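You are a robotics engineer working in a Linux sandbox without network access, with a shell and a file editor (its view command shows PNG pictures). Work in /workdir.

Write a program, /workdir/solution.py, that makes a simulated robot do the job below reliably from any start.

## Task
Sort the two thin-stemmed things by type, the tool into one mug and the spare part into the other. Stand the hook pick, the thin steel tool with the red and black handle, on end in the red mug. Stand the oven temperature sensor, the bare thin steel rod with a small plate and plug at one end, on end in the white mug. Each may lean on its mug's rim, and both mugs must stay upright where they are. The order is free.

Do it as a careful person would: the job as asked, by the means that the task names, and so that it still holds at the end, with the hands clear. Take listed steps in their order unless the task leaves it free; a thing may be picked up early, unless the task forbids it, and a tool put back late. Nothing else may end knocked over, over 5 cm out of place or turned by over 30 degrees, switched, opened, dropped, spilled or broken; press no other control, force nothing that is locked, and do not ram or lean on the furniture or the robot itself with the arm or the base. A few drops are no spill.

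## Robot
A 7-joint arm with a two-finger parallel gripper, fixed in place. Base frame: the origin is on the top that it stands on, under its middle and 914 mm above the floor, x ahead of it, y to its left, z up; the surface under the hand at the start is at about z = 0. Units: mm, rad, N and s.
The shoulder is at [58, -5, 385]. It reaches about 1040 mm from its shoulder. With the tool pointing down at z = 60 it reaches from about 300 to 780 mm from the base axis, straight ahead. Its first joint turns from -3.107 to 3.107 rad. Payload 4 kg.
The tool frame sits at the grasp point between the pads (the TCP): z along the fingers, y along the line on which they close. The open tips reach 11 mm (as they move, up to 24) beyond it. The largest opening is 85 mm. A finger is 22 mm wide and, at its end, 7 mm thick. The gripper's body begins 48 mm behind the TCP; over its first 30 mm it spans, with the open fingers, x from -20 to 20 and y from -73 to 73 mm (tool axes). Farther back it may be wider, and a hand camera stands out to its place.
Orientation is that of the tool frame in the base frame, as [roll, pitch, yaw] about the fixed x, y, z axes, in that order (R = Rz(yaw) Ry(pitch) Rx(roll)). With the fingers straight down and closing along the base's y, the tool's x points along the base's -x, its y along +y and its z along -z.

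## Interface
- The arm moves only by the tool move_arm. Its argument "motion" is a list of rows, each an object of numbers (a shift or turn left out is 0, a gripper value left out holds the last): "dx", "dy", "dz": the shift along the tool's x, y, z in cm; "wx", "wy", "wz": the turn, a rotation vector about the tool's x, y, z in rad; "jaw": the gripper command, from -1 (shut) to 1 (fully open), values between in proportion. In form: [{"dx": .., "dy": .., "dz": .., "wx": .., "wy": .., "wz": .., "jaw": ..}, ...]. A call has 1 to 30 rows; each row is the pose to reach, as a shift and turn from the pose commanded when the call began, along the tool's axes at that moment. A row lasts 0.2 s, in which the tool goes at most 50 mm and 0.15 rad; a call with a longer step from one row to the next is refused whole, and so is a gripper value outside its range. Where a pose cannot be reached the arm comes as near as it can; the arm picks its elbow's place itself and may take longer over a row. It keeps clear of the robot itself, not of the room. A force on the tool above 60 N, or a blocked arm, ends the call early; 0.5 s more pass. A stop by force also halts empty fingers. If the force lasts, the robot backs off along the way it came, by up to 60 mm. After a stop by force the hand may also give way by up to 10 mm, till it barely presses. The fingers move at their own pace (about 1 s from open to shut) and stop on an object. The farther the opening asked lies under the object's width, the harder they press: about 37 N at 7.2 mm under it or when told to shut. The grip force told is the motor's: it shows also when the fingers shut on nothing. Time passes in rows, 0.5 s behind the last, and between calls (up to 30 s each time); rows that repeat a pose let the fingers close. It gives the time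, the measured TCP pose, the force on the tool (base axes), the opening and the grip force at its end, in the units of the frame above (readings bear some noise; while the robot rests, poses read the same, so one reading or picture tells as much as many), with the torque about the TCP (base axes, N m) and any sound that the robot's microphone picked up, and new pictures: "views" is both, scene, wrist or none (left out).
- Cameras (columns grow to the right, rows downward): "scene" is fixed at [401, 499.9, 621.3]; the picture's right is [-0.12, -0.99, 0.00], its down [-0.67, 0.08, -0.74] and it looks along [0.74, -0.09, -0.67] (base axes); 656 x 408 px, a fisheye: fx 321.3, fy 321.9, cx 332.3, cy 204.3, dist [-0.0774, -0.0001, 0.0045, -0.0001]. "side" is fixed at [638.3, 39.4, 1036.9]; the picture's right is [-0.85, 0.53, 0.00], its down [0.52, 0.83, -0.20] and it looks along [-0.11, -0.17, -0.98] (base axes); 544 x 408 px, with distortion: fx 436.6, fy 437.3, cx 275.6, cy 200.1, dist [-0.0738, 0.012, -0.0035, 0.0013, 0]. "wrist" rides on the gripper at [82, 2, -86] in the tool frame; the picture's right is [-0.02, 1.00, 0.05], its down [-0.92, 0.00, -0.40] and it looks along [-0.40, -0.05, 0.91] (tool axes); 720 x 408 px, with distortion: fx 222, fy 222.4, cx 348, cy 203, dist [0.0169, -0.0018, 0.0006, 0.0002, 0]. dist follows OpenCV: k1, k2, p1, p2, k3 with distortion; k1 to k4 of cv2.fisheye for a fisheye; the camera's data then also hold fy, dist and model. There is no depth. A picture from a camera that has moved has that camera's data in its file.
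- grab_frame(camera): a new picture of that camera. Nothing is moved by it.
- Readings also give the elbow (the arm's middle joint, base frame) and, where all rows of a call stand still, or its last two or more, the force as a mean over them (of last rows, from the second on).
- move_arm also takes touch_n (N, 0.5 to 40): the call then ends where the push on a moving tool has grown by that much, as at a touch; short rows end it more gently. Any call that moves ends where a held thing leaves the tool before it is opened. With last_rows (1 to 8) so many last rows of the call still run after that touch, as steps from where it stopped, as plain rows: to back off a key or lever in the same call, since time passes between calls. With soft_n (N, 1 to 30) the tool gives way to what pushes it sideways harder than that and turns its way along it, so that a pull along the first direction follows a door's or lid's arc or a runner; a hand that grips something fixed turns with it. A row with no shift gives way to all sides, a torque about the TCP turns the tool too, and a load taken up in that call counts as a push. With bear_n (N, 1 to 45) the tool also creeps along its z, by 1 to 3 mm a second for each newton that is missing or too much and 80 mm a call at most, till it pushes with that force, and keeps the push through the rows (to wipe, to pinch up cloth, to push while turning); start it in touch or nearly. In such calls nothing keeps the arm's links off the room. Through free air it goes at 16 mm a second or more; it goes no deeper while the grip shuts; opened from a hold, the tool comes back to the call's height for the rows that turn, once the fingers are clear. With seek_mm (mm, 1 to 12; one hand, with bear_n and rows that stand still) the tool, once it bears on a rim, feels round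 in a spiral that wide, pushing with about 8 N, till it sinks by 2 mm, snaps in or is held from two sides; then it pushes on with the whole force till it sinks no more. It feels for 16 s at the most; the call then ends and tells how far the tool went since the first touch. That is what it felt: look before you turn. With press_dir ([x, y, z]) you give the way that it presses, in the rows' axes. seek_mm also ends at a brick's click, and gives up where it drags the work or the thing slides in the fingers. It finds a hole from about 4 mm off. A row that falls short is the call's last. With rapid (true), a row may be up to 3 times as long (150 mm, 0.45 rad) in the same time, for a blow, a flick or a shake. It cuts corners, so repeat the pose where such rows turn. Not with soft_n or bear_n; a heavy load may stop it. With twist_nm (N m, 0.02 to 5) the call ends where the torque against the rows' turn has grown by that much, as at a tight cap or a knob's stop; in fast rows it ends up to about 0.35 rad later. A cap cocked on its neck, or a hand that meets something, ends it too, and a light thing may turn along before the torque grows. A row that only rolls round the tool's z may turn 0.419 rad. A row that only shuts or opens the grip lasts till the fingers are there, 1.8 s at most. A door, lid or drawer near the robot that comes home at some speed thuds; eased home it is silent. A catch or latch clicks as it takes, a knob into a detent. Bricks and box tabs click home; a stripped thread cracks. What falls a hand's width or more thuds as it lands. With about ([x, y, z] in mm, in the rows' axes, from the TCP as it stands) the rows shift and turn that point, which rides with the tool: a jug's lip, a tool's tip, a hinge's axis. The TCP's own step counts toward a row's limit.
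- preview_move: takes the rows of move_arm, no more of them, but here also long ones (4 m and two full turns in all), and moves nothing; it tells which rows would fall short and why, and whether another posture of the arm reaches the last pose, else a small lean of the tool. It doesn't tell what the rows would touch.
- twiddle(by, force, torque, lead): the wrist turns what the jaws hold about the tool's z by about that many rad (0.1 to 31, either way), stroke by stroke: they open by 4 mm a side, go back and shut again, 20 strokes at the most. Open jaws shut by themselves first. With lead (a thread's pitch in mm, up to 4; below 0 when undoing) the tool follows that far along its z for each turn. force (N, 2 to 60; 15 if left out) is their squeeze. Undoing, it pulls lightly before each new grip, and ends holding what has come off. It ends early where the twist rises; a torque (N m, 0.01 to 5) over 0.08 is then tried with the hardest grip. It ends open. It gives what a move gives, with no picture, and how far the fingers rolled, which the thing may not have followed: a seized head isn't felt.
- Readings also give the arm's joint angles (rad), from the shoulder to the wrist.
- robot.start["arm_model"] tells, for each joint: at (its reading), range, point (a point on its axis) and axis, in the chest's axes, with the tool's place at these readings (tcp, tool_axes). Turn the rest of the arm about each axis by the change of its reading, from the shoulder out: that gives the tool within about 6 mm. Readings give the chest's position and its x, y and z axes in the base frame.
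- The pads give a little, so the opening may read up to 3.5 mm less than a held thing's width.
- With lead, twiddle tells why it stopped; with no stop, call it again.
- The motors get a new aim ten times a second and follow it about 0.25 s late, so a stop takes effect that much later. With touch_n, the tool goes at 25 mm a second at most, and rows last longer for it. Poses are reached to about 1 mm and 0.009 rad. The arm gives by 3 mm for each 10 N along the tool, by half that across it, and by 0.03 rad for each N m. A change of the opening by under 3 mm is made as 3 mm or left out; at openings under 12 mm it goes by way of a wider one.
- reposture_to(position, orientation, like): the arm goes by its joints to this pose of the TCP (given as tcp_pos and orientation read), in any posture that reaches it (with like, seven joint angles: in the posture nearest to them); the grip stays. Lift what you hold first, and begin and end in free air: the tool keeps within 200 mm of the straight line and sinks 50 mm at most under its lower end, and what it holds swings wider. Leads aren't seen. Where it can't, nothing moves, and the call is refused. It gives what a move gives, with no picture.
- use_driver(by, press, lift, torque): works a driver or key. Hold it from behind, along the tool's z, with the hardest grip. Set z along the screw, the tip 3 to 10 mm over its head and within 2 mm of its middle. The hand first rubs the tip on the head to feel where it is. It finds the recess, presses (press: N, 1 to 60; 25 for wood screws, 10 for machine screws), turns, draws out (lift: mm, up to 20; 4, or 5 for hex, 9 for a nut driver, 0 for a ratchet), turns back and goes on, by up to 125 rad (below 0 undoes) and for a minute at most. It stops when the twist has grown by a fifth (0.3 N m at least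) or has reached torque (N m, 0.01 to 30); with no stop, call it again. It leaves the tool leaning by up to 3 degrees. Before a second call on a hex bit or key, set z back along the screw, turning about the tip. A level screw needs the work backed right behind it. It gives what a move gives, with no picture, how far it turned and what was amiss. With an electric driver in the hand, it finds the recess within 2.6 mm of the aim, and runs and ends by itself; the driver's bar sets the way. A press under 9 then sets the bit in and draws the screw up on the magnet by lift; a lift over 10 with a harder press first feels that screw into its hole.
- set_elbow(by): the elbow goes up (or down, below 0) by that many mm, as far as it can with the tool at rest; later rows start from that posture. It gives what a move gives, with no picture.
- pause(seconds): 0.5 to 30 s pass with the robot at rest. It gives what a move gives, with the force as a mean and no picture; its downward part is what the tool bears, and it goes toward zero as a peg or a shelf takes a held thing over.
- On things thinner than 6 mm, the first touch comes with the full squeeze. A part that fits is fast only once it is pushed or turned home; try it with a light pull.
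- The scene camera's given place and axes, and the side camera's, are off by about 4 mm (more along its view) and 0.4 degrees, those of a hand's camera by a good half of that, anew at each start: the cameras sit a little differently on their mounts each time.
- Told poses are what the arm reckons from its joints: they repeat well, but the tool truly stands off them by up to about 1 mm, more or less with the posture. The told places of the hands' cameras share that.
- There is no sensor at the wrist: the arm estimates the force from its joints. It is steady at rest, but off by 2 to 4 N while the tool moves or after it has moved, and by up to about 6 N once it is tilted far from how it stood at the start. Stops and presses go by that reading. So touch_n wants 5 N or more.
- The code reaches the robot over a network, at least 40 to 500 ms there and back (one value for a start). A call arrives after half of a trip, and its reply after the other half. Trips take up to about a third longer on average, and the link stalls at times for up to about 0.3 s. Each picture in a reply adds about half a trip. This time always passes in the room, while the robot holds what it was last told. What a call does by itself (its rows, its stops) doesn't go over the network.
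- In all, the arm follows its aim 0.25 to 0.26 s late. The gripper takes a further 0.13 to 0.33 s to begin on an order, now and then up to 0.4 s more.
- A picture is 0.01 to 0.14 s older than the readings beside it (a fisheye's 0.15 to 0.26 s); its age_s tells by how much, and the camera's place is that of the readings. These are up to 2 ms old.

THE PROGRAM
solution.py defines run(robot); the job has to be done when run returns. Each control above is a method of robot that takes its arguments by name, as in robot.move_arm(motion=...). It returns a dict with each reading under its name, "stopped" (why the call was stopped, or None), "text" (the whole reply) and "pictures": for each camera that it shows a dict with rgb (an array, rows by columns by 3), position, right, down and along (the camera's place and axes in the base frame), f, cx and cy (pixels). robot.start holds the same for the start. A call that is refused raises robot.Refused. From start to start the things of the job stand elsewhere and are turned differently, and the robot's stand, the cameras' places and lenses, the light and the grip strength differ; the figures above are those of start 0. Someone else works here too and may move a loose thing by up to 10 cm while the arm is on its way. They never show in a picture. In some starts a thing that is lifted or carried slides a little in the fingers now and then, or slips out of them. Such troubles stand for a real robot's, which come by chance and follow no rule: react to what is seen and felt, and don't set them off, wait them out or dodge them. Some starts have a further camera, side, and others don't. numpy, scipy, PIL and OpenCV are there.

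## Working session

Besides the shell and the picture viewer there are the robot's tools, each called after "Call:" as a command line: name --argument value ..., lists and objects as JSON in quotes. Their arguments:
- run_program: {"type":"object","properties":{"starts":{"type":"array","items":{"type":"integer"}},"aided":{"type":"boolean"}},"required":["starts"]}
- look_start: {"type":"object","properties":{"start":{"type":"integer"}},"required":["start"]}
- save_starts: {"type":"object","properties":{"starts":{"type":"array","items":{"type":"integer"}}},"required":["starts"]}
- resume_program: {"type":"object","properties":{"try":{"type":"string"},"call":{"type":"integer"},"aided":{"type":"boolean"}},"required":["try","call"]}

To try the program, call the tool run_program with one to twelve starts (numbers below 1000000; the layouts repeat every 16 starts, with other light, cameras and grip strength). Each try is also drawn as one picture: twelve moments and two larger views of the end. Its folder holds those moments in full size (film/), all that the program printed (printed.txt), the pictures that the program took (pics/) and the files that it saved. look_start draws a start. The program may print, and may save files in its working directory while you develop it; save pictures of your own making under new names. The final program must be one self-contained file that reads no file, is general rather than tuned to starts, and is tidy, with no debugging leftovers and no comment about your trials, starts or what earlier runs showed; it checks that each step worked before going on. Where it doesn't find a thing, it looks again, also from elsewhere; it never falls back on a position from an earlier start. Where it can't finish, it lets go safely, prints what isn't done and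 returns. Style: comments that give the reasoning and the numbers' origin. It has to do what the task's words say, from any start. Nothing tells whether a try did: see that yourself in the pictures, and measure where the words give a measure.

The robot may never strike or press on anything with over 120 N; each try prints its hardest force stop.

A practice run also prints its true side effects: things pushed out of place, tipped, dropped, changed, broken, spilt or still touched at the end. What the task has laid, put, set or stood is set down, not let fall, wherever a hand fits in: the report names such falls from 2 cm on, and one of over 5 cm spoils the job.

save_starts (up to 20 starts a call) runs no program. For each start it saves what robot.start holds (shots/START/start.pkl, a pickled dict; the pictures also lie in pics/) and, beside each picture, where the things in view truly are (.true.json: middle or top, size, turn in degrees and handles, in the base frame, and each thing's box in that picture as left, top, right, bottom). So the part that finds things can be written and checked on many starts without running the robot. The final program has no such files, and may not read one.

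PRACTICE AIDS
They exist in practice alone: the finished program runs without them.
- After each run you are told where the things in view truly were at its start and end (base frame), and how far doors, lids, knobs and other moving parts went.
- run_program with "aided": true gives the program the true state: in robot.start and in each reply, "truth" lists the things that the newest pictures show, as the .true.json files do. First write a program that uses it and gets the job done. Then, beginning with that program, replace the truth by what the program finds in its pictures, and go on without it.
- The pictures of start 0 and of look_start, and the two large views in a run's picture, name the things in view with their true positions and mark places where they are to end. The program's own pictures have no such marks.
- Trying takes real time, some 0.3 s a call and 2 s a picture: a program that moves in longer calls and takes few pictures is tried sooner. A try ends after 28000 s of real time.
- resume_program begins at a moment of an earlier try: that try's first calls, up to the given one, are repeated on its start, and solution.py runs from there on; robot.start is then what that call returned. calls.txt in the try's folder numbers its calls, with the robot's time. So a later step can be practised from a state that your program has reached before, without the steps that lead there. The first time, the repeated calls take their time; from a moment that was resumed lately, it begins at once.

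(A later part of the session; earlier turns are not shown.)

Call:
run_program --starts '[0,1,6,12]' --aided true

```text
start 0: the program ran to its end; ended at 278 s after 139 calls; force stops 0; side effects: none; picture: runs/006_start0/film.png
truly, at the start (base frame, mm): hook pick middle [660.0, -227.0, 10.0], turned -84.0 degrees; mug middle [489.0, 14.0, 47.0], turned -177.0 degrees; oven temperature sensor middle [861.0, -187.0, 6.0], turned -93.0 degrees; mug middle [466.0, -107.0, 47.0], turned -72.0 degrees; driver chuck middle [573.0, 32.0, 198.0], turned to -0.0 degrees (shut 0.0, open 360.0); direction switch middle [654.0, 56.0, 174.0], slid to -4.0 (shut -4.0, open 4.0); driver trigger middle [635.0, 48.0, 155.0], slid to -0.0 (shut 0.0, open 7.0); impact driver middle [654.0, 52.0, 140.0], turned -166.0 degrees; battery pack middle [659.0, 54.0, 20.0], turned -166.0 degrees
truly, at the end (base frame, mm): hook pick middle [469.0, 18.0, 107.0], turned 173.0 degrees; mug middle [489.0, 14.0, 47.0], turned -177.0 degrees; oven temperature sensor middle [430.0, -89.0, 93.0], turned 0.0 degrees; mug middle [466.0, -107.0, 47.0], turned -72.0 degrees; driver chuck middle [573.0, 32.0, 198.0], turned to -0.0 degrees (shut 0.0, open 360.0); direction switch middle [654.0, 56.0, 174.0], slid to -4.0 (shut -4.0, open 4.0); driver trigger middle [635.0, 48.0, 155.0], slid to -0.0 (shut 0.0, open 7.0); impact driver middle [654.0, 52.0, 140.0], turned -166.0 degrees; battery pack middle [659.0, 54.0, 20.0], turned -166.0 degrees; knob bezel middle [753.0, 26.0, 4.0], turned -131.0 degrees; range knob middle [705.0, -40.0, 14.0], turned -137.0 degrees
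truly, parts that move: driver chuck turns from 0 (shut) to 360 (open) degrees: -0 at the start, -0 to -0 on the way, -0 at the end; direction switch slides from -4 (shut) to 4 (open) mm: -4 at the start, -4 to -4 on the way, -4 at the end; driver trigger slides from 0 (shut) to 7 (open) mm: -0 at the start, -0 to -0 on the way, -0 at the end; battery pack release button turns from 0 (shut) to 14 (open) degrees: -0 at the start, -0 to -0 on the way, -0 at the end; microwave start key slides from 0 (shut) to 2 (open) mm: -0 at the start, -0 to -0 on the way, -0 at the end; microwave nine key slides from 0 (shut) to 2 (open) mm: -0 at the start, -0 to -0 on the way, -0 at the end; microwave zero key slides from 0 (shut) to 2 (open) mm: -0 at the start, -0 to -0 on the way, -0 at the end; pliers handle turns from 0 (shut) to 32 (open) degrees: -0 at the start, -0 to -0 on the way, -0 at the end

start 1: the program ran to its end; ended at 459 s after 208 calls; force stops 0; side effects: none; picture: runs/006_start1/film.png
truly, at the start (base frame, mm): hook pick middle [591.0, -237.0, 7.0], turned -75.0 degrees; mug middle [470.0, 67.0, 44.0], turned -167.0 degrees; oven temperature sensor middle [769.0, -226.0, 3.0], turned 68.0 degrees; mug middle [458.0, -78.0, 44.0], turned 59.0 degrees; driver chuck middle [554.0, -16.0, 195.0], turned to -0.0 degrees (shut 0.0, open 360.0); impact driver middle [624.0, 31.0, 137.0], turned -146.0 degrees; battery pack middle [628.0, 34.0, 17.0], turned -146.0 degrees; range knob middle [661.0, -73.0, 11.0], turned -142.0 degrees; knob bezel middle [695.0, 1.0, 1.0], turned -132.0 degrees; range knob middle [738.0, -53.0, 11.0], turned 136.0 degrees
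truly, at the end (base frame, mm): hook pick middle [478.0, 39.0, 110.0], turned -106.0 degrees; mug middle [470.0, 67.0, 44.0], turned -169.0 degrees; oven temperature sensor middle [837.0, -204.0, 3.0], turned 79.0 degrees; mug middle [458.0, -78.0, 44.0], turned 59.0 degrees; driver chuck middle [554.0, -16.0, 195.0], turned to -0.0 degrees (shut 0.0, open 360.0); direction switch middle [622.0, 35.0, 171.0], slid to -4.0 (shut -4.0, open 4.0); driver trigger middle [608.0, 20.0, 152.0], slid to -0.0 (shut 0.0, open 7.0); impact driver middle [624.0, 31.0, 137.0], turned -146.0 degrees; battery pack middle [628.0, 34.0, 17.0], turned -146.0 degrees; battery pack release button middle [674.0, 65.0, 24.0], turned to -0.0 degrees (shut 0.0, open 14.0); knob bezel middle [695.0, 1.0, 1.0], turned -132.0 degrees; range knob middle [661.0, -73.0, 11.0], turned -142.0 degrees; range knob middle [738.0, -53.0, 11.0], turned 136.0 degrees
truly, parts that move: driver chuck turns from 0 (shut) to 360 (open) degrees: -0 at the start, -0 to -0 on the way, -0 at the end; direction switch slides from -4 (shut) to 4 (open) mm: -4 at the start, -4 to -4 on the way, -4 at the end; driver trigger slides from 0 (shut) to 7 (open) mm: -0 at the start, -0 to -0 on the way, -0 at the end; battery pack release button turns from 0 (shut) to 14 (open) degrees: -0 at the start, -0 to -0 on the way, -0 at the end; pliers handle turns from 0 (shut) to 32 (open) degrees: 0 at the start, 0 to 0 on the way, 0 at the end; glass cooktop turns from 0 (shut) to 42 (open) degrees: 9.7 at the start, 9.6 to 9.7 on the way, 9.6 at the end; microwave start key slides from 0 (shut) to 2 (open) mm: -0 at the start, -0 to -0 on the way, -0 at the end; microwave nine key slides from 0 (shut) to 2 (open) mm: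 -0 at the start, -0 to -0 on the way, -0 at the end

start 6: the program ran to its end; ended at 338 s after 148 calls; force stops 0; side effects: none; picture: runs/006_start6/film.png
truly, at the start (base frame, mm): hook pick middle [607.0, -252.0, 9.0], turned -93.0 degrees; mug middle [449.0, 52.0, 46.0], turned 118.0 degrees; oven temperature sensor middle [699.0, -297.0, 4.0], turned 67.0 degrees; mug middle [390.0, -101.0, 46.0], turned 159.0 degrees; driver chuck middle [542.0, -40.0, 197.0], turned to -0.0 degrees (shut 0.0, open 360.0); direction switch middle [607.0, 14.0, 173.0], slid to -4.0 (shut -4.0, open 4.0); driver trigger middle [593.0, -1.0, 154.0], slid to -0.0 (shut 0.0, open 7.0); impact driver middle [609.0, 11.0, 139.0], turned -143.0 degrees; battery pack middle [612.0, 14.0, 19.0], turned -143.0 degrees; battery pack release button middle [657.0, 47.0, 26.0], turned to -0.0 degrees (shut 0.0, open 14.0); knob bezel middle [693.0, -21.0, 3.0], turned -134.0 degrees; range knob middle [676.0, -118.0, 13.0], turned -132.0 degrees; range knob middle [734.0, -76.0, 13.0], turned 134.0 degrees; pliers middle [794.0, -56.0, 5.0], turned 140.0 degrees; knob bezel middle [820.0, -15.0, 3.0], turned -149.0 degrees; pliers handle middle [817.0, -48.0, 5.0], turned to -0.0 degrees (shut 0.0, open 32.0)
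truly, at the end (base frame, mm): hook pick middle [447.0, 2.0, 109.0], turned -107.0 degrees; mug middle [449.0, 52.0, 46.0], turned 118.0 degrees; oven temperature sensor middle [392.0, -133.0, 89.0], turned 61.0 degrees; mug middle [390.0, -101.0, 46.0], turned 159.0 degrees; direction switch middle [607.0, 14.0, 173.0], slid to -4.0 (shut -4.0, open 4.0); driver chuck middle [542.0, -40.0, 197.0], turned to -0.0 degrees (shut 0.0, open 360.0); driver trigger middle [593.0, -1.0, 154.0], slid to -0.0 (shut 0.0, open 7.0); impact driver middle [609.0, 11.0, 139.0], turned -143.0 degrees; battery pack release button middle [657.0, 47.0, 26.0], turned to -0.0 degrees (shut 0.0, open 14.0); battery pack middle [612.0, 14.0, 19.0], turned -143.0 degrees; knob bezel middle [693.0, -21.0, 3.0], turned -134.0 degrees; range knob middle [676.0, -118.0, 13.0], turned -132.0 degrees; range knob middle [734.0, -76.0, 13.0], turned 134.0 degrees
truly, parts that move: driver chuck turns from 0 (shut) to 360 (open) degrees: -0 at the start, -0 to -0 on the way, -0 at the end; direction switch slides from -4 (shut) to 4 (open) mm: -4 at the start, -4 to -4 on the way, -4 at the end; driver trigger slides from 0 (shut) to 7 (open) mm: -0 at the start, -0 to -0 on the way, -0 at the end; battery pack release button turns from 0 (shut) to 14 (open) degrees: -0 at the start, -0 to -0 on the way, -0 at the end; pliers handle turns from 0 (shut) to 32 (open) degrees: -0 at the start, -0 to -0 on the way, -0 at the end; microwave start key slides from 0 (shut) to 2 (open) mm: -0 at the start, -0 to -0 on the way, -0 at the end; microwave nine key slides from 0 (shut) to 2 (open) mm: -0 at the start, -0 to -0 on the way, -0 at the end; microwave zero key slides from 0 (shut) to 2 (open)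 mm: -0 at the start, -0 to -0 on the way, -0 at the end

start 12: the program ran to its end; ended at 227 s after 120 calls; force stops 0; side effects: none; picture: runs/006_start12/film.png
truly, at the start (base frame, mm): hook pick middle [701.0, -162.0, 9.0], turned -51.0 degrees; mug middle [494.0, 21.0, 47.0], turned 49.0 degrees; oven temperature sensor middle [863.0, -238.0, 5.0], turned 106.0 degrees; mug middle [472.0, -128.0, 47.0], turned -177.0 degrees; driver chuck middle [602.0, 29.0, 197.0], turned to -0.0 degrees (shut 0.0, open 360.0); direction switch middle [656.0, 94.0, 173.0], slid to -4.0 (shut -4.0, open 4.0); driver trigger middle [646.0, 76.0, 154.0], slid to -0.0 (shut 0.0, open 7.0); impact driver middle [659.0, 91.0, 140.0], turned -133.0 degrees; battery pack middle [662.0, 94.0, 19.0], turned -133.0 degrees; battery pack release button middle [700.0, 135.0, 26.0], turned to -0.0 degrees (shut 0.0, open 14.0)
truly, at the end (base frame, mm): hook pick middle [489.0, -30.0, 106.0], turned -81.0 degrees; mug middle [494.0, 21.0, 47.0], turned 49.0 degrees; oven temperature sensor middle [498.0, -155.0, 88.0], turned 105.0 degrees; mug middle [472.0, -128.0, 47.0], turned -177.0 degrees; driver chuck middle [602.0, 29.0, 197.0], turned to -0.0 degrees (shut 0.0, open 360.0); direction switch middle [656.0, 94.0, 173.0], slid to -4.0 (shut -4.0, open 4.0); driver trigger middle [646.0, 76.0, 154.0], slid to -0.0 (shut 0.0, open 7.0); impact driver middle [659.0, 91.0, 140.0], turned -133.0 degrees; battery pack middle [662.0, 94.0, 19.0], turned -133.0 degrees; battery pack release button middle [700.0, 135.0, 26.0], turned to -0.0 degrees (shut 0.0, open 14.0); range knob middle [749.0, 33.0, 14.0], turned -142.0 degrees; knob bezel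 middle [758.0, 81.0, 3.0], turned -127.0 degrees; range knob middle [779.0, -28.0, 14.0], turned 166.0 degrees
truly, parts that move: driver chuck turns from 0 (shut) to 360 (open) degrees: -0 at the start, -0 to -0 on the way, -0 at the end; direction switch slides from -4 (shut) to 4 (open) mm: -4 at the start, -4 to -4 on the way, -4 at the end; driver trigger slides from 0 (shut) to 7 (open) mm: -0 at the start, -0 to -0 on the way, -0 at the end; battery pack release button turns from 0 (shut) to 14 (open) degrees: -0 at the start, -0 to -0 on the way, -0 at the end; microwave clear key slides from 0 (shut) to 2 (open) mm: -0 at the start, -0 to -0 on the way, -0 at the end; plate wall cupboard door turns from 0 (shut) to 105 (open) degrees: 0 at the start, 0 to 0 on the way, 0 at the end; pliers handle turns from 0 (shut) to 32 (open) degrees: -0 at the start, -0 to -0 on the way, -0 at the end; pan drawer slides from 0 (shut) to 400 (open) mm: 0 at the start, 0 to 0 on the way, 0 at the end
```

```bash
cd /workdir && ls && ls parts runs && wc -l parts/* && cat parts/a_head.py parts/b_view.py parts/c_things.py
```

```text
camlib.py
edge0.py
edges.pkl
parts
pics
runs
sheet.py
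shots
solution.py
start0
t_edge.py
t_plan.py
tab.py
v
parts:
a_head.py
b_view.py
c_things.py
e_arm.py
f_motion.py
g_plan.py
kin0.py
x_aided1.py
x_aided2.py
x_truth.py

runs:
002_start0
005_start4
005_start6
006_start0
006_start1
006_start12
006_start6
   47 parts/a_head.py
  119 parts/b_view.py
   64 parts/c_things.py
  155 parts/e_arm.py
  209 parts/f_motion.py
  173 parts/g_plan.py
   38 parts/kin0.py
   83 parts/x_aided1.py
   94 parts/x_aided2.py
   19 parts/x_truth.py
 1001 total
"""Stand the hook pick in the red mug and the oven sensor in the white mug.

Each thing is taken by its thin stem and stood heavy end down, which keeps its
weight inside the mug. All seeing is done with the wrist camera, the only one
that can always be pointed at the work. Units are mm, rad and N, in the base
frame unless a comment says otherwise.
"""
import itertools
from dataclasses import dataclass

import cv2
import numpy as np
from scipy import ndimage, optimize
from scipy.spatial.transform import Rotation

X, Y, UP = np.eye(3)


class Setback(Exception):
    """A step did not work out; the job looks again and carries on."""


def unit(v):
    v = np.asarray(v, float)
    return v / np.linalg.norm(v, axis=-1, keepdims=True)


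def spin(axis, angle):
    """Rotation matrices about one unit axis, for one angle or many."""
    k = np.cross(np.eye(3), axis)
    angle = np.asarray(angle, float)[..., None, None]
    return np.eye(3) + np.sin(angle) * k + (1 - np.cos(angle)) * (k @ k)


def heading(yaw):
    return np.stack([np.cos(yaw), np.sin(yaw), np.zeros_like(yaw)], -1)


def combos(*choices):
    """Every combination of the choices, as one flat array for each."""
    return [g.ravel() for g in np.meshgrid(*choices, indexing="ij")]


def disk(radius):
    return cv2.getStructuringElement(cv2.MORPH_ELLIPSE, (2 * radius + 1,) * 2)


# ------------------------------------------------------------------ pictures

class View:
    """A wrist picture, scaled so that the white counter reads 1, 1, 1."""

    def __init__(self, reading):
        pic = reading["pictures"]["wrist"]
        self.eye = np.array(pic["position"], float)
        self.axes = np.array([pic["right"], pic["down"], pic["along"]], float)
        self.focal = np.array([pic["f"], pic.get("fy", pic["f"])])
        self.middle = np.array([pic["cx"], pic["cy"]])
        self.dist = np.array(pic.get("dist", np.zeros(5)), float)
        self.tcp, self.tool = tool_pose(reading)
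        rgb = np.asarray(pic["rgb"], np.float32)
        self.size = np.array(rgb.shape[1::-1])
        # The counter is the palest thing: take the palest 5 % of the pixels.
        pale = rgb.min(2)
        self.rgb = rgb / np.median(rgb[pale >= np.percentile(pale, 95)], 0)
        self.clear = self._beside_fingers(reading["width"])

    def _beside_fingers(self, opening):
        """1 where the room shows, 0 where the hand is in the way."""
        clear = np.ones(self.rgb.shape[:2], np.float32)
        for block in finger_blocks(opening):
            corners = self.project(self.tcp + block @ self.tool.T, limit=np.inf)
            cv2.fillConvexPoly(clear, cv2.convexHull(np.int32(corners.round())), 0)
        return clear

    def project(self, points, limit=4.0):
        """Pixels of points; those behind or far beside the lens fall outside."""
        local = (points - self.eye) @ self.axes.T
        depth = np.maximum(local[..., 2], 1e-3)
        x, y = local[..., 0] / depth, local[..., 1] / depth
        outside = x * x + y * y > limit
        r2 = np.minimum(x * x + y * y, 4.0)
        k1, k2, p1, p2, k3 = self.dist
        gain = 1 + r2 * (k1 + r2 * (k2 + r2 * k3))
        bent = np.stack([x * gain + 2 * p1 * x * y + p2 * (r2 + 2 * x * x),
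                         y * gain + 2 * p2 * x * y + p1 * (r2 + 2 * y * y)], -1)
        return np.where(outside[..., None], -99.0, bent * self.focal + self.middle)

    def sample(self, points, image=None):
        """The colours at a 2-D array of points, and which of them are in sight."""
        pixels = self.project(points).astype(np.float32)
        values = cv2.remap(self.rgb if image is None else image, pixels, None,
                           cv2.INTER_LINEAR, borderMode=cv2.BORDER_REPLICATE)
        return values, cv2.remap(self.clear, pixels, None, cv2.INTER_LINEAR) > 0.99


def tool_pose(reading):
    return (np.array(reading["tcp_pos"], float),
            Rotation.from_euler("xyz", reading["orientation"]).as_matrix())


def tip_reach(opening):
    """How far the tips lie beyond the TCP: 24 shut, 11 open, on an arc between."""
    return 24 - 13 * (max(opening, 0) / 85) ** 2


def finger_blocks(opening):
    """Corners (tool frame) of convex blocks that cover the hand in the picture."""
    def section(half_x, inner, outer, z):
        return [(x, y, z) for x in (-half_x, half_x) for y in (inner, outer)]

    gap, tip = opening / 2, tip_reach(opening)
    pad = section(14, gap - 2.5, gap + 10, tip + 2) + section(14, gap - 2.5, gap + 17, tip - 38)
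    link = section(21, gap - 5, gap + 30, tip - 36) + section(22, 4, 76, -75)
    palm = section(40, -40, 40, -72) + section(22, -26, 26, -47)
    return [np.array(b) * (1, side, 1) for b in (pad, link, palm) for side in (-1, 1)]


def saturation(rgb):
    return 1 - rgb.min(-1) / np.maximum(rgb.max(-1), 1e-3)


def is_white(rgb):
    return (rgb.min(-1) > 0.38) & (saturation(rgb) < 0.25)


def level_grid(centre, half_x, half_y, step, yaw=0.0):
    """Points on a level plane, columns along the heading yaw and rows across it."""
    x, y = np.meshgrid(np.arange(-half_x, half_x + step / 2, step),
                       np.arange(-half_y, half_y + step / 2, step))
    return centre + x[..., None] * heading(yaw) + y[..., None] * heading(yaw + np.pi / 2)


def find_front_edge(views, height):
    """(yaw, distance from the origin) of the line where white counter meets wood."""
    grid = level_grid(np.array([450, 0, height]), 650, 900, 3)
    border, white_area = [], []
    for view in views:
        rgb, seen = view.sample(grid, cv2.GaussianBlur(view.rgb, (0, 0), 0.8))
        white = cv2.morphologyEx(np.uint8(is_white(rgb) & seen), cv2.MORPH_OPEN, disk(2))
        outline = white > cv2.erode(white, disk(1))
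        wood = (saturation(rgb) > 0.35) & (rgb.max(-1) > 0.2)
        # A border on wood votes twice, one on anything else that is dark once.
        for beyond in (wood, wood | (rgb.max(-1) < 0.3)):
            beyond = cv2.erode(np.uint8(beyond & seen), disk(1))
            border.append(grid[outline & (cv2.dilate(beyond, disk(4)) > 0)])
        white_area.append(grid[::3, ::3][white[::3, ::3] > 0])
    border, white_area = np.vstack(border), np.vstack(white_area)
    # The robot is clamped to that edge, so the line passes within 400 of it.
    bins = np.arange(0, 480, 2.0)
    best = (0, 0, 0)
    for yaw in np.radians(np.arange(-180, 180, 0.5)):
        out = heading(yaw + np.pi / 2)
        votes = np.convolve(np.histogram(border @ out, bins)[0], np.ones(3), "same")
        white = np.histogram(white_area @ out, bins)[0].cumsum()
        # White within 60 beyond a line speaks against it.
        score = votes[:200] - 0.5 * (white[30:230] - white[3:203])
        best = max(best, (score.max(), yaw, bins[score.argmax()] + 1))
    score, yaw, distance = best
    if score < 50:
        return None
    on_line = border[np.abs(border @ heading(yaw + np.pi / 2) - distance) < 5]
    slope, distance = np.polyfit(on_line @ heading(yaw), on_line @ heading(yaw + np.pi / 2), 1)
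    return yaw + slope, distance


# -------------------------------------------------------------------- things

@dataclass
class Pose:
    """Where a thing is: the middle of its heavy end, and the way to its tip."""
    foot: np.ndarray
    axis: np.ndarray

    def at(self, along):
        return self.foot + np.multiply.outer(along, self.axis)

    @property
    def yaw(self):
        return np.arctan2(self.axis[1], self.axis[0])


@dataclass(frozen=True)
class Thing:
    """A thing's shape, as measured in close pictures, from its heavy end on."""
    name: str
    mug: str
    length: float
    head: tuple        # length and half width of the heavy end
    stem: float        # radius
    rests: tuple       # height of the axis at foot and tip when it lies
    handholds: tuple   # places where the fingers fit, to shift it on the counter

    def lying(self, x, y, yaw, height):
        slope = (self.rests[1] - self.rests[0]) / self.length
        return Pose(np.array([x, y, height + self.rests[0]]), unit(heading(yaw) + slope * UP))

    def radius(self, along):
        return np.where(np.asarray(along) <= self.head[0], self.head[1], self.stem)

    def distance(self, points, pose):
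        length, half_width = self.head
        head = line_distance(points, pose.at(half_width / 2), pose.at(length - 4)) - half_width
        return np.minimum(head, line_distance(points, pose.foot, pose.at(self.length)) - 4)


PICK = Thing("hook pick", "red", 217, (88, 10), 1.5, (9.5, 9.0), (40, 110, 130))
SENSOR = Thing("oven temperature sensor", "white", 175, (37, 20), 2.5, (7.4, 4.0),
               (60, 80, 100, 125, 150))


@dataclass
class Mug:
    top: np.ndarray          # middle of the rim
    radius: float = 39.0     # outside; the wall is 4 thick
    handle: float = None     # its heading, where seen

    HEIGHT = 95
    FLOOR = 8

    def distance(self, points):
        body = post_distance(points, self.top, self.radius)
        below_rim = self.top - 10 * UP
        if self.handle is None:
            return np.minimum(body, post_distance(points, below_rim, self.radius + 38))
        loop = [post_distance(points, below_rim + (self.radius + out) * heading(self.handle), 12)
                for out in (10, 28)]
        return np.min([body, *loop], 0)
```

```bash
cd /workdir && cat parts/e_arm.py parts/f_motion.py
```

```text
# ------------------------------------------------------------ arm and room

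class Arm:
    """Kinematics of the arm, for many postures at once."""

    # Rough travel of the hand for one radian of each joint.
    LEVER = np.array([800, 800, 500, 600, 350, 400, 180])

    def __init__(self, start):
        model = start["arm_model"]
        chest, axes = np.array(start["chest position"]), np.array(start["chest axes"])
        self.at = np.array(model["at"])
        self.low, self.high = np.array(model["range"]).T
        self.low[3] += 0.2  # a fully stretched arm cannot correct its aim
        self.points = np.array(model["point"]) @ axes + chest
        self.axes = unit(np.array(model["axis"]) @ axes)
        self.tcp = np.array(model["tcp"]) @ axes + chest
        self.tool = (np.array(model["tool_axes"]) @ axes).T
        tcp, self.tool_at_zero, joints, _ = (a[0] for a in self.forward(np.zeros((1, 7))))
        self.shoulder = np.r_[joints[0, :2], joints[1, 2]]
        self.links = np.diff(np.r_[joints[1::2, 2], tcp[2]])

    def forward(self, q):
        """TCP, tool axes (columns), joint points and joint axes of each posture."""
        turn, shift = np.tile(np.eye(3), (len(q), 1, 1)), np.zeros((len(q), 3))
        points, axes = [], []
        for j in range(7):
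            points.append(turn @ self.points[j] + shift)
            axes.append(turn @ self.axes[j])
            turn = turn @ spin(self.axes[j], q[:, j] - self.at[j])
            shift = points[j] - turn @ self.points[j]
        return turn @ self.tcp + shift, turn @ self.tool, np.stack(points, 1), np.stack(axes, 1)

    def follow(self, q, tcp, tool):
        """Postures after a short move, and which of them arrive within the joints'
        ranges. Like move_arm, this takes the least joint motion."""
        q = q.copy()
        for _ in range(5):
            at, turn, points, axes = self.forward(q)
            miss = np.c_[(tcp - at) / 300, np.cross(turn, tool, axis=-2).sum(-1) / 2]
            jac = np.concatenate([np.cross(axes, at[:, None] - points) / 300, axes], 2)
            pull = np.linalg.solve(jac.transpose(0, 2, 1) @ jac + 1e-4 * np.eye(6), miss[..., None])
            q += np.clip((jac @ pull)[..., 0], -0.4, 0.4)
        in_range = ((q > self.low + 0.05) & (q < self.high - 0.05)).all(1)
        return q, in_range & (np.abs(miss).max(1) < 2e-3)

    def solve(self, tcp, tool, swings=(-1.2, -0.8, -0.4, 0.0, 0.4)):
        """Postures for the poses, with the index of the pose that each one reaches.

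        They are solved as for a ball shoulder and a ball wrist, with the elbow
        swung to several places and the wrist bent either way, and then
        corrected for the few mm by which the real joints are offset."""
        upper, fore, hand = self.links
        span = tcp - hand * tool[:, :, 2] - self.shoulder
        bend = ((span ** 2).sum(1) - upper ** 2 - fore ** 2) / (2 * upper * fore)
        index, swing, flip = combos(np.flatnonzero(np.abs(bend) < 0.98), swings, (1, -1))
        span, q4 = span[index], np.arccos(bend[index])
        ahead = unit(span)
        right = unit(np.cross(ahead, UP))
        rise = np.arctan2(fore * np.sin(q4), upper + fore * np.cos(q4))[:, None]
        out = np.cos(swing)[:, None] * np.cross(right, ahead) + np.sin(swing)[:, None] * right
        elbow = np.cos(rise) * ahead + np.sin(rise) * out
        q1, q2 = np.arctan2(elbow[:, 1], elbow[:, 0]), np.arccos(np.clip(elbow[:, 2], -1, 1))
        turn = spin(UP, q1) @ spin(Y, q2)
        forearm = np.einsum("nji,nj->ni", turn, span - upper * elbow)
        q3 = -np.arctan2(forearm[:, 1], forearm[:, 0])
        turn = turn @ spin(UP, -q3) @ spin(Y, q4)
        rest = turn.transpose(0, 2, 1) @ tool[index] @ self.tool_at_zero.T
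        q5 = -np.arctan2(flip * rest[:, 1, 2], flip * rest[:, 0, 2])
        q6 = flip * np.arccos(np.clip(rest[:, 2, 2], -1, 1))
        q7 = -np.arctan2(flip * rest[:, 2, 1], -flip * rest[:, 2, 0])
        q, good = self.follow(np.c_[q1, q2, q3, q4, q5, q6, q7], tcp[index], tool[index])
        good &= np.abs(q[:, 0]) < 1.7  # the elbow stays in front of the camera mast
        return q[good], index[good]


def box_distance(points, low, high):
    """Distance to a box, negative inside."""
    beyond = np.maximum(np.subtract(low, points), points - high)
    return np.linalg.norm(np.maximum(beyond, 0), axis=-1) + np.minimum(beyond.max(-1), 0)


def post_distance(points, top, radius):
    """Distance to an upright cylinder whose top has its middle at top."""
    side = np.hypot(points[..., 0] - top[0], points[..., 1] - top[1]) - radius
    above = points[..., 2] - top[2]
    return (np.hypot(np.maximum(side, 0), np.maximum(above, 0))
            + np.minimum(np.maximum(side, above), 0))


def line_distance(points, a, b):
    part = np.clip((points - a) @ (b - a) / ((b - a) @ (b - a)), 0, 1)
    return np.linalg.norm(points - a - part[..., None] * (b - a), axis=-1)


class Room:
    """What the arm has to keep clear of.

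    Its own axes run along the counter from the robot, out from the front edge,
    and up from the top. The fittings' sizes were measured in the cameras'
    pictures; their places follow from the counter's edges as seen in this run."""

    DEPTH = 615
    CELL = 8
    CORNER = np.array([160, -DEPTH, 4])  # first cell of the clutter map

    def __init__(self, yaw, distance):
        self.place(yaw, distance, 0.0)
        self.end = 800.0       # where the range begins; this near until it is seen
        self.clutter = None    # distance from each cell to the nearest filled one
        self.mugs = {}         # by colour
        self.things = {}       # Pose of each thing that is not in the hand

    def place(self, yaw, distance, height):
        self.yaw, self.axes = yaw, spin(UP, yaw)
        self.origin = self.axes @ (0, distance, height)

    @property
    def height(self):
        return self.origin[2]

    def to_room(self, points):
        return (points - self.origin) @ self.axes

    def to_base(self, points):
        return np.asarray(points, float) @ self.axes.T + self.origin

    def fittings(self, points):
        """Distance to the fixed furniture, the counter's top left aside."""
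        local, far = self.to_room(points), 5000
        boxes = [((-far, -far, -far), (far, -self.DEPTH, far)),       # wall
                 ((-far, -far, 450), (far, -300, far)),               # wall cabinets
                 ((self.end - 10, -far, 395), (far, -215, far)),      # microwave
                 ((self.end, -far, -far), (far, 250, 150)),           # range, top propped up
                 ((-far, -far, -far), (self.CORNER[0], -300, far))]   # unseen, beside the robot
        return np.min([box_distance(local, *box) for box in boxes], 0)

    def loose(self, points, ignore=()):
        """Distance to whatever stands or lies on the counter."""
        local = self.to_room(points)
        if self.clutter is None:  # not looked at yet: anything may be 250 tall
            return box_distance(local, (0, -self.DEPTH, 0), (2000, 30, 250))
        cell = (local - self.CORNER) / self.CELL
        inside = np.clip(cell, 0, np.array(self.clutter.shape) - 1)
        gap = ndimage.map_coordinates(self.clutter, np.moveaxis(inside, -1, 0), order=1)
        gap = np.hypot(gap, self.CELL * np.linalg.norm(cell - inside, axis=-1)) - self.CELL / 2
        for colour, mug in self.mugs.items():
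            if colour not in ignore:
                gap = np.minimum(gap, mug.distance(points))
        for thing, pose in self.things.items():
            if thing not in ignore:
                gap = np.minimum(gap, thing.distance(points, pose))
        return gap


# -------------------------------------------------------------------- motion

class Hand:
    """Moves the arm through the room, and knows what is in its fingers."""

    ROOMY = 14  # clearance asked for on the way; the room is known to about 8

    def __init__(self, robot):
        self.robot = robot
        self.arm = Arm(robot.start)
        self.reading = robot.start
        self.tcp, self.tool = tool_pose(robot.start)  # as last commanded
        self.lens = View(robot.start)
        self.eye = (self.lens.eye - self.tcp) @ self.tool
        self.eye_axes = self.lens.axes @ self.tool
        self.room = None
        self.load = None  # (Thing, Pose in the tool frame)
        self.random = np.random.default_rng(0)

    @property
    def posture(self):
        return np.array(self.reading["joint angles"], float)

    def balls(self, opening):
        """Balls (x, y, z, radius in the tool frame) that cover the hand; the
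        first twelve are the fingers' pads."""
        gap, tip = opening / 2, tip_reach(opening)
        pads = [(x, side * (gap + 4), tip - back, 6)
                for x in (-6, 6) for side in (-1, 1) for back in (4, 15, 27)]
        pairs = [(0, gap + 10, tip - 45, 18), (0, 0.45 * gap + 32, -52, 24),  # linkage
                 (58, 28, -152, 29)]                                          # arm's own camera
        body = [(0, 0, -72, 34), (-30, 0, -102, 31), (55, 0, -120, 16),
                (*(self.eye - 13 * self.eye_axes[2]), 24)]
        wrist = [(0, 0, z, 45) for z in (-110, -150, -190, -230)]
        return np.array(pads + pairs + [(x, -y, z, r) for x, y, z, r in pairs] + body + wrist)

    def clearance(self, q, opening=None, load=None, ignore=(), touching=False):
        """The least gap round the robot in each posture. With touching, the pads
        and the load may be on the counter."""
        tcp, tool, joints, axes = self.arm.forward(q)
        balls = self.balls(self.reading["width"] if opening is None else opening)
        low_balls = 12
        if load:
            thing, hold = load
            along = np.linspace(8, thing.length, 16)
            balls = np.vstack([np.c_[hold.at(along), np.maximum(thing.radius(along), 6)], balls])
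            low_balls += len(along)
        points = tcp[:, None] + balls[:, :3] @ tool.transpose(0, 2, 1)
        over_counter = points[..., 2] - self.room.height
        if touching:
            over_counter[:, :low_balls] = np.inf
        gap = np.min([over_counter, self.room.fittings(points), self.room.loose(points, ignore),
                      post_distance(points, self.arm.shoulder + 250 * UP, 110),   # own column
                      box_distance(points, (-110, -150, 0), (135, 215, 110))], 0)  # and stand
        shoulder, elbow, wrist = joints[:, 1], joints[:, 3], joints[:, 5]
        links = ([(shoulder + t * (elbow - shoulder), 60) for t in (0.4, 0.6, 0.8)]
                 + [(elbow + t * (wrist - elbow), 52) for t in (0.2, 0.36, 0.52, 0.68, 0.84)]
                 + [(elbow + side * 26 * axes[:, 3], 55) for side in (-1, 1)]
                 + [(wrist + side * 22 * axes[:, 5], 44) for side in (-1, 1)]
                 + [(wrist + 45 * tool[:, :, 2], 54)])
        points = np.stack([point for point, _ in links], 1)
        link_gap = np.min([self.room.fittings(points), self.room.loose(points, ignore),
                           points[..., 2] - self.room.height,
                           post_distance(points, (-52, 167, 2000), 45)], 0)       # camera mast
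        return np.minimum((gap - balls[:, 3]).min(1), (link_gap - [r for _, r in links]).min(1))

    def travel(self, a, b):
        return np.linalg.norm((a - b) * Arm.LEVER, axis=-1)

    def route(self, goal):
        """Postures between which the joints can run straight to the goal, or None."""
        ends = np.array([self.posture, goal])
        at_ends = self.clearance(ends, load=self.load) - 1
        _, outmost, highest = self.room.to_room(self.arm.forward(ends)[0]).max(0)

        def advance(a, b):
            """The last clear posture on the way from a to b."""
            way = np.linspace(a, b, int(self.travel(a, b) / 10) + 2)
            # The way may be as tight as an end is, but only near that end.
            needed = (at_ends + 0.1 * self.travel(way[:, None], ends)).min(1)
            good = self.clearance(way, load=self.load) >= np.minimum(needed, self.ROOMY)
            if self.load:  # a load stays low over the counter, in case it drops
                place = self.room.to_room(self.arm.forward(way)[0])
                good &= (place[:, 1] < max(outmost + 25, -120)) & (place[:, 2] < highest + 90)
            return b if good.all() else way[max(good.argmin() - 2, 0)]

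        def clear(a, b):
            return advance(a, b) is b

        path = list(ends) if clear(*ends) else self._grow_trees(ends, advance)
        if path is None:
            return None
        for _ in range(3):  # cut the corners, then drop the stops that are not needed
            for _ in range(25 * (len(path) > 2)):
                i, j = sorted(self.random.choice(len(path) - 1, 2, replace=False))
                a, b = (path[k] + self.random.random() * (path[k + 1] - path[k]) for k in (i, j))
                if clear(a, b):
                    path[i + 1:j + 1] = [a, b]
            for i in range(len(path) - 2, 0, -1):
                if clear(path[i - 1], path[i + 1]):
                    del path[i]
        return path

    def _grow_trees(self, ends, advance):
        """Grow a random tree from each end until the two meet (RRT-Connect)."""
        slack = np.array([0.5, 0.5, 0.7, 0.6, 1.0, 1.0, 1.0])
        low = np.maximum(ends.min(0) - slack, self.arm.low + 0.1)
        high = np.minimum(ends.max(0) + slack, self.arm.high - 0.1)
        trees = [[[end]] for end in ends]  # each a list of paths from its end

        def grow(tree, target, limit):
            distances = self.travel(np.array([path[-1] for path in tree]), target)
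            path = tree[distances.argmin()]
            part = min(1, limit / max(distances.min(), 1))
            reached = advance(path[-1], path[-1] + part * (target - path[-1]))
            if self.travel(reached, path[-1]) > 15:
                tree.append(path + [reached])
            return path + [reached]

        for turn in range(2500):
            own = grow(trees[turn % 2], self.random.uniform(low, high), 200)
            other = grow(trees[1 - turn % 2], own[-1], 600)
            if np.allclose(own[-1], other[-1]):
                path = own + other[-2::-1]
                return path[::-1] if turn % 2 else path
        return None

    def _arrived(self, reading, tcp, tool):
        """Keep the reading; rows count from the aim, unless the arm fell short."""
        self.reading = reading
        at, turned = tool_pose(reading)
        reached = (not reading["stopped"] and np.linalg.norm(at - tcp) < 4
                   and np.abs(turned - tool).max() < 0.03)
        self.tcp, self.tool = (tcp, tool) if reached else (at, turned)
        return reached

    def go(self, postures, costs):
        """Go to the cheapest posture that a clear route leads to; gives its index."""
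        costs = np.array(costs, float)
        for _ in range(4):
            if not np.isfinite(costs).any():
                break
            best = costs.argmin()
            path = self.route(postures[best])
            if path:
                for a, b in zip(path, path[1:]):
                    # In short legs reposture_to has no cause to choose a way of its own.
                    for q in np.linspace(a, b, int(self.travel(a, b) / 350) + 2)[1:]:
                        self._take_posture(q)
                return best
            costs[self.travel(postures, postures[best]) < 400] = np.inf
        raise Setback("there is no clear way for the arm")

    def _take_posture(self, q):
        tcp, tool = (a[0] for a in self.arm.forward(q[None])[:2])
        try:
            reading = self.robot.reposture_to(
                position=tcp.tolist(), like=q.tolist(),
                orientation=Rotation.from_matrix(tool).as_euler("xyz").tolist())
        except self.robot.Refused as refusal:
            raise Setback(f"a move was refused: {refusal}")
        if not self._arrived(reading, tcp, tool):
            raise Setback(f"a move ended early: {reading['stopped']}")

    def glide(self, tcp, tool=None, step=25.0, **options):
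        """Go straight to a pose nearby, step mm in a row. Tells if it arrived."""
        tool = self.tool if tool is None else tool
        shift = (tcp - self.tcp) @ self.tool
        turn = Rotation.from_matrix(self.tool.T @ tool).as_rotvec()
        count = int(min(max(np.linalg.norm(shift) / step, np.linalg.norm(turn) / 0.08), 29)) + 1
        rows = [dict(zip(("dx", "dy", "dz", "wx", "wy", "wz"), row.tolist()))
                for row in np.linspace(0, np.r_[shift / 10, turn], count + 1)[1:]]
        return self._arrived(self.robot.move_arm(motion=rows, **options), tcp, tool)

    def jaws(self, opening):
        row = {"jaw": float(np.clip(opening / 42.5 - 1, -1, 1))}
        self._arrived(self.robot.move_arm(motion=[row, row]), self.tcp, self.tool)

    def look(self):
        """A picture at rest; the still row lets the arm settle and gives its pose."""
        self.reading = self.robot.move_arm(motion=[{"dx": 0.0}], views="wrist")
        return View(self.reading)

    def in_sight(self, tcp, tool, points):
        """The share of the points in the picture and above the fingers, for each pose."""
        local = (points - tcp[:, None]) @ tool
        pixels = self.lens.project(self.lens.tcp + local @ self.lens.tool.T)
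        tips = self.lens.project(self.lens.tcp + self.lens.tool @ (11, 0, 11))
        return ((pixels > 12) & (pixels < (self.lens.size[0] - 12, tips[1]))).all(-1).mean(-1)

    def look_from(self, eye, points, leeway=40, then=None):
        """Look at the points from near eye, in a posture that is close at hand
        and, where one is given, close to the posture that comes then."""
        count = 500
        stray = self.random.normal(0, leeway, (count, 3))
        along = unit(unit(points.mean(0) - eye - stray) + self.random.normal(0, 0.15, (count, 3)))
        right = unit(np.cross(heading(self.random.uniform(0, 2 * np.pi, count)), along))
        tool = np.stack([right, np.cross(along, right), along], 2) @ self.eye_axes
        tcp = eye + stray - tool @ self.eye
        cost = (3000 * (1 - self.in_sight(tcp, tool, points))
                + 150 * np.linalg.norm(stray, axis=1) / leeway)
        q, index = self.arm.solve(tcp, tool)
        good = self.clearance(q, load=self.load) > self.ROOMY + 6
        q = q[good]
        cost = cost[index[good]] + self.travel(q, self.posture)
        self.go(q, cost if then is None else cost + 2 * self.travel(q, then))
        return self.look()
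```

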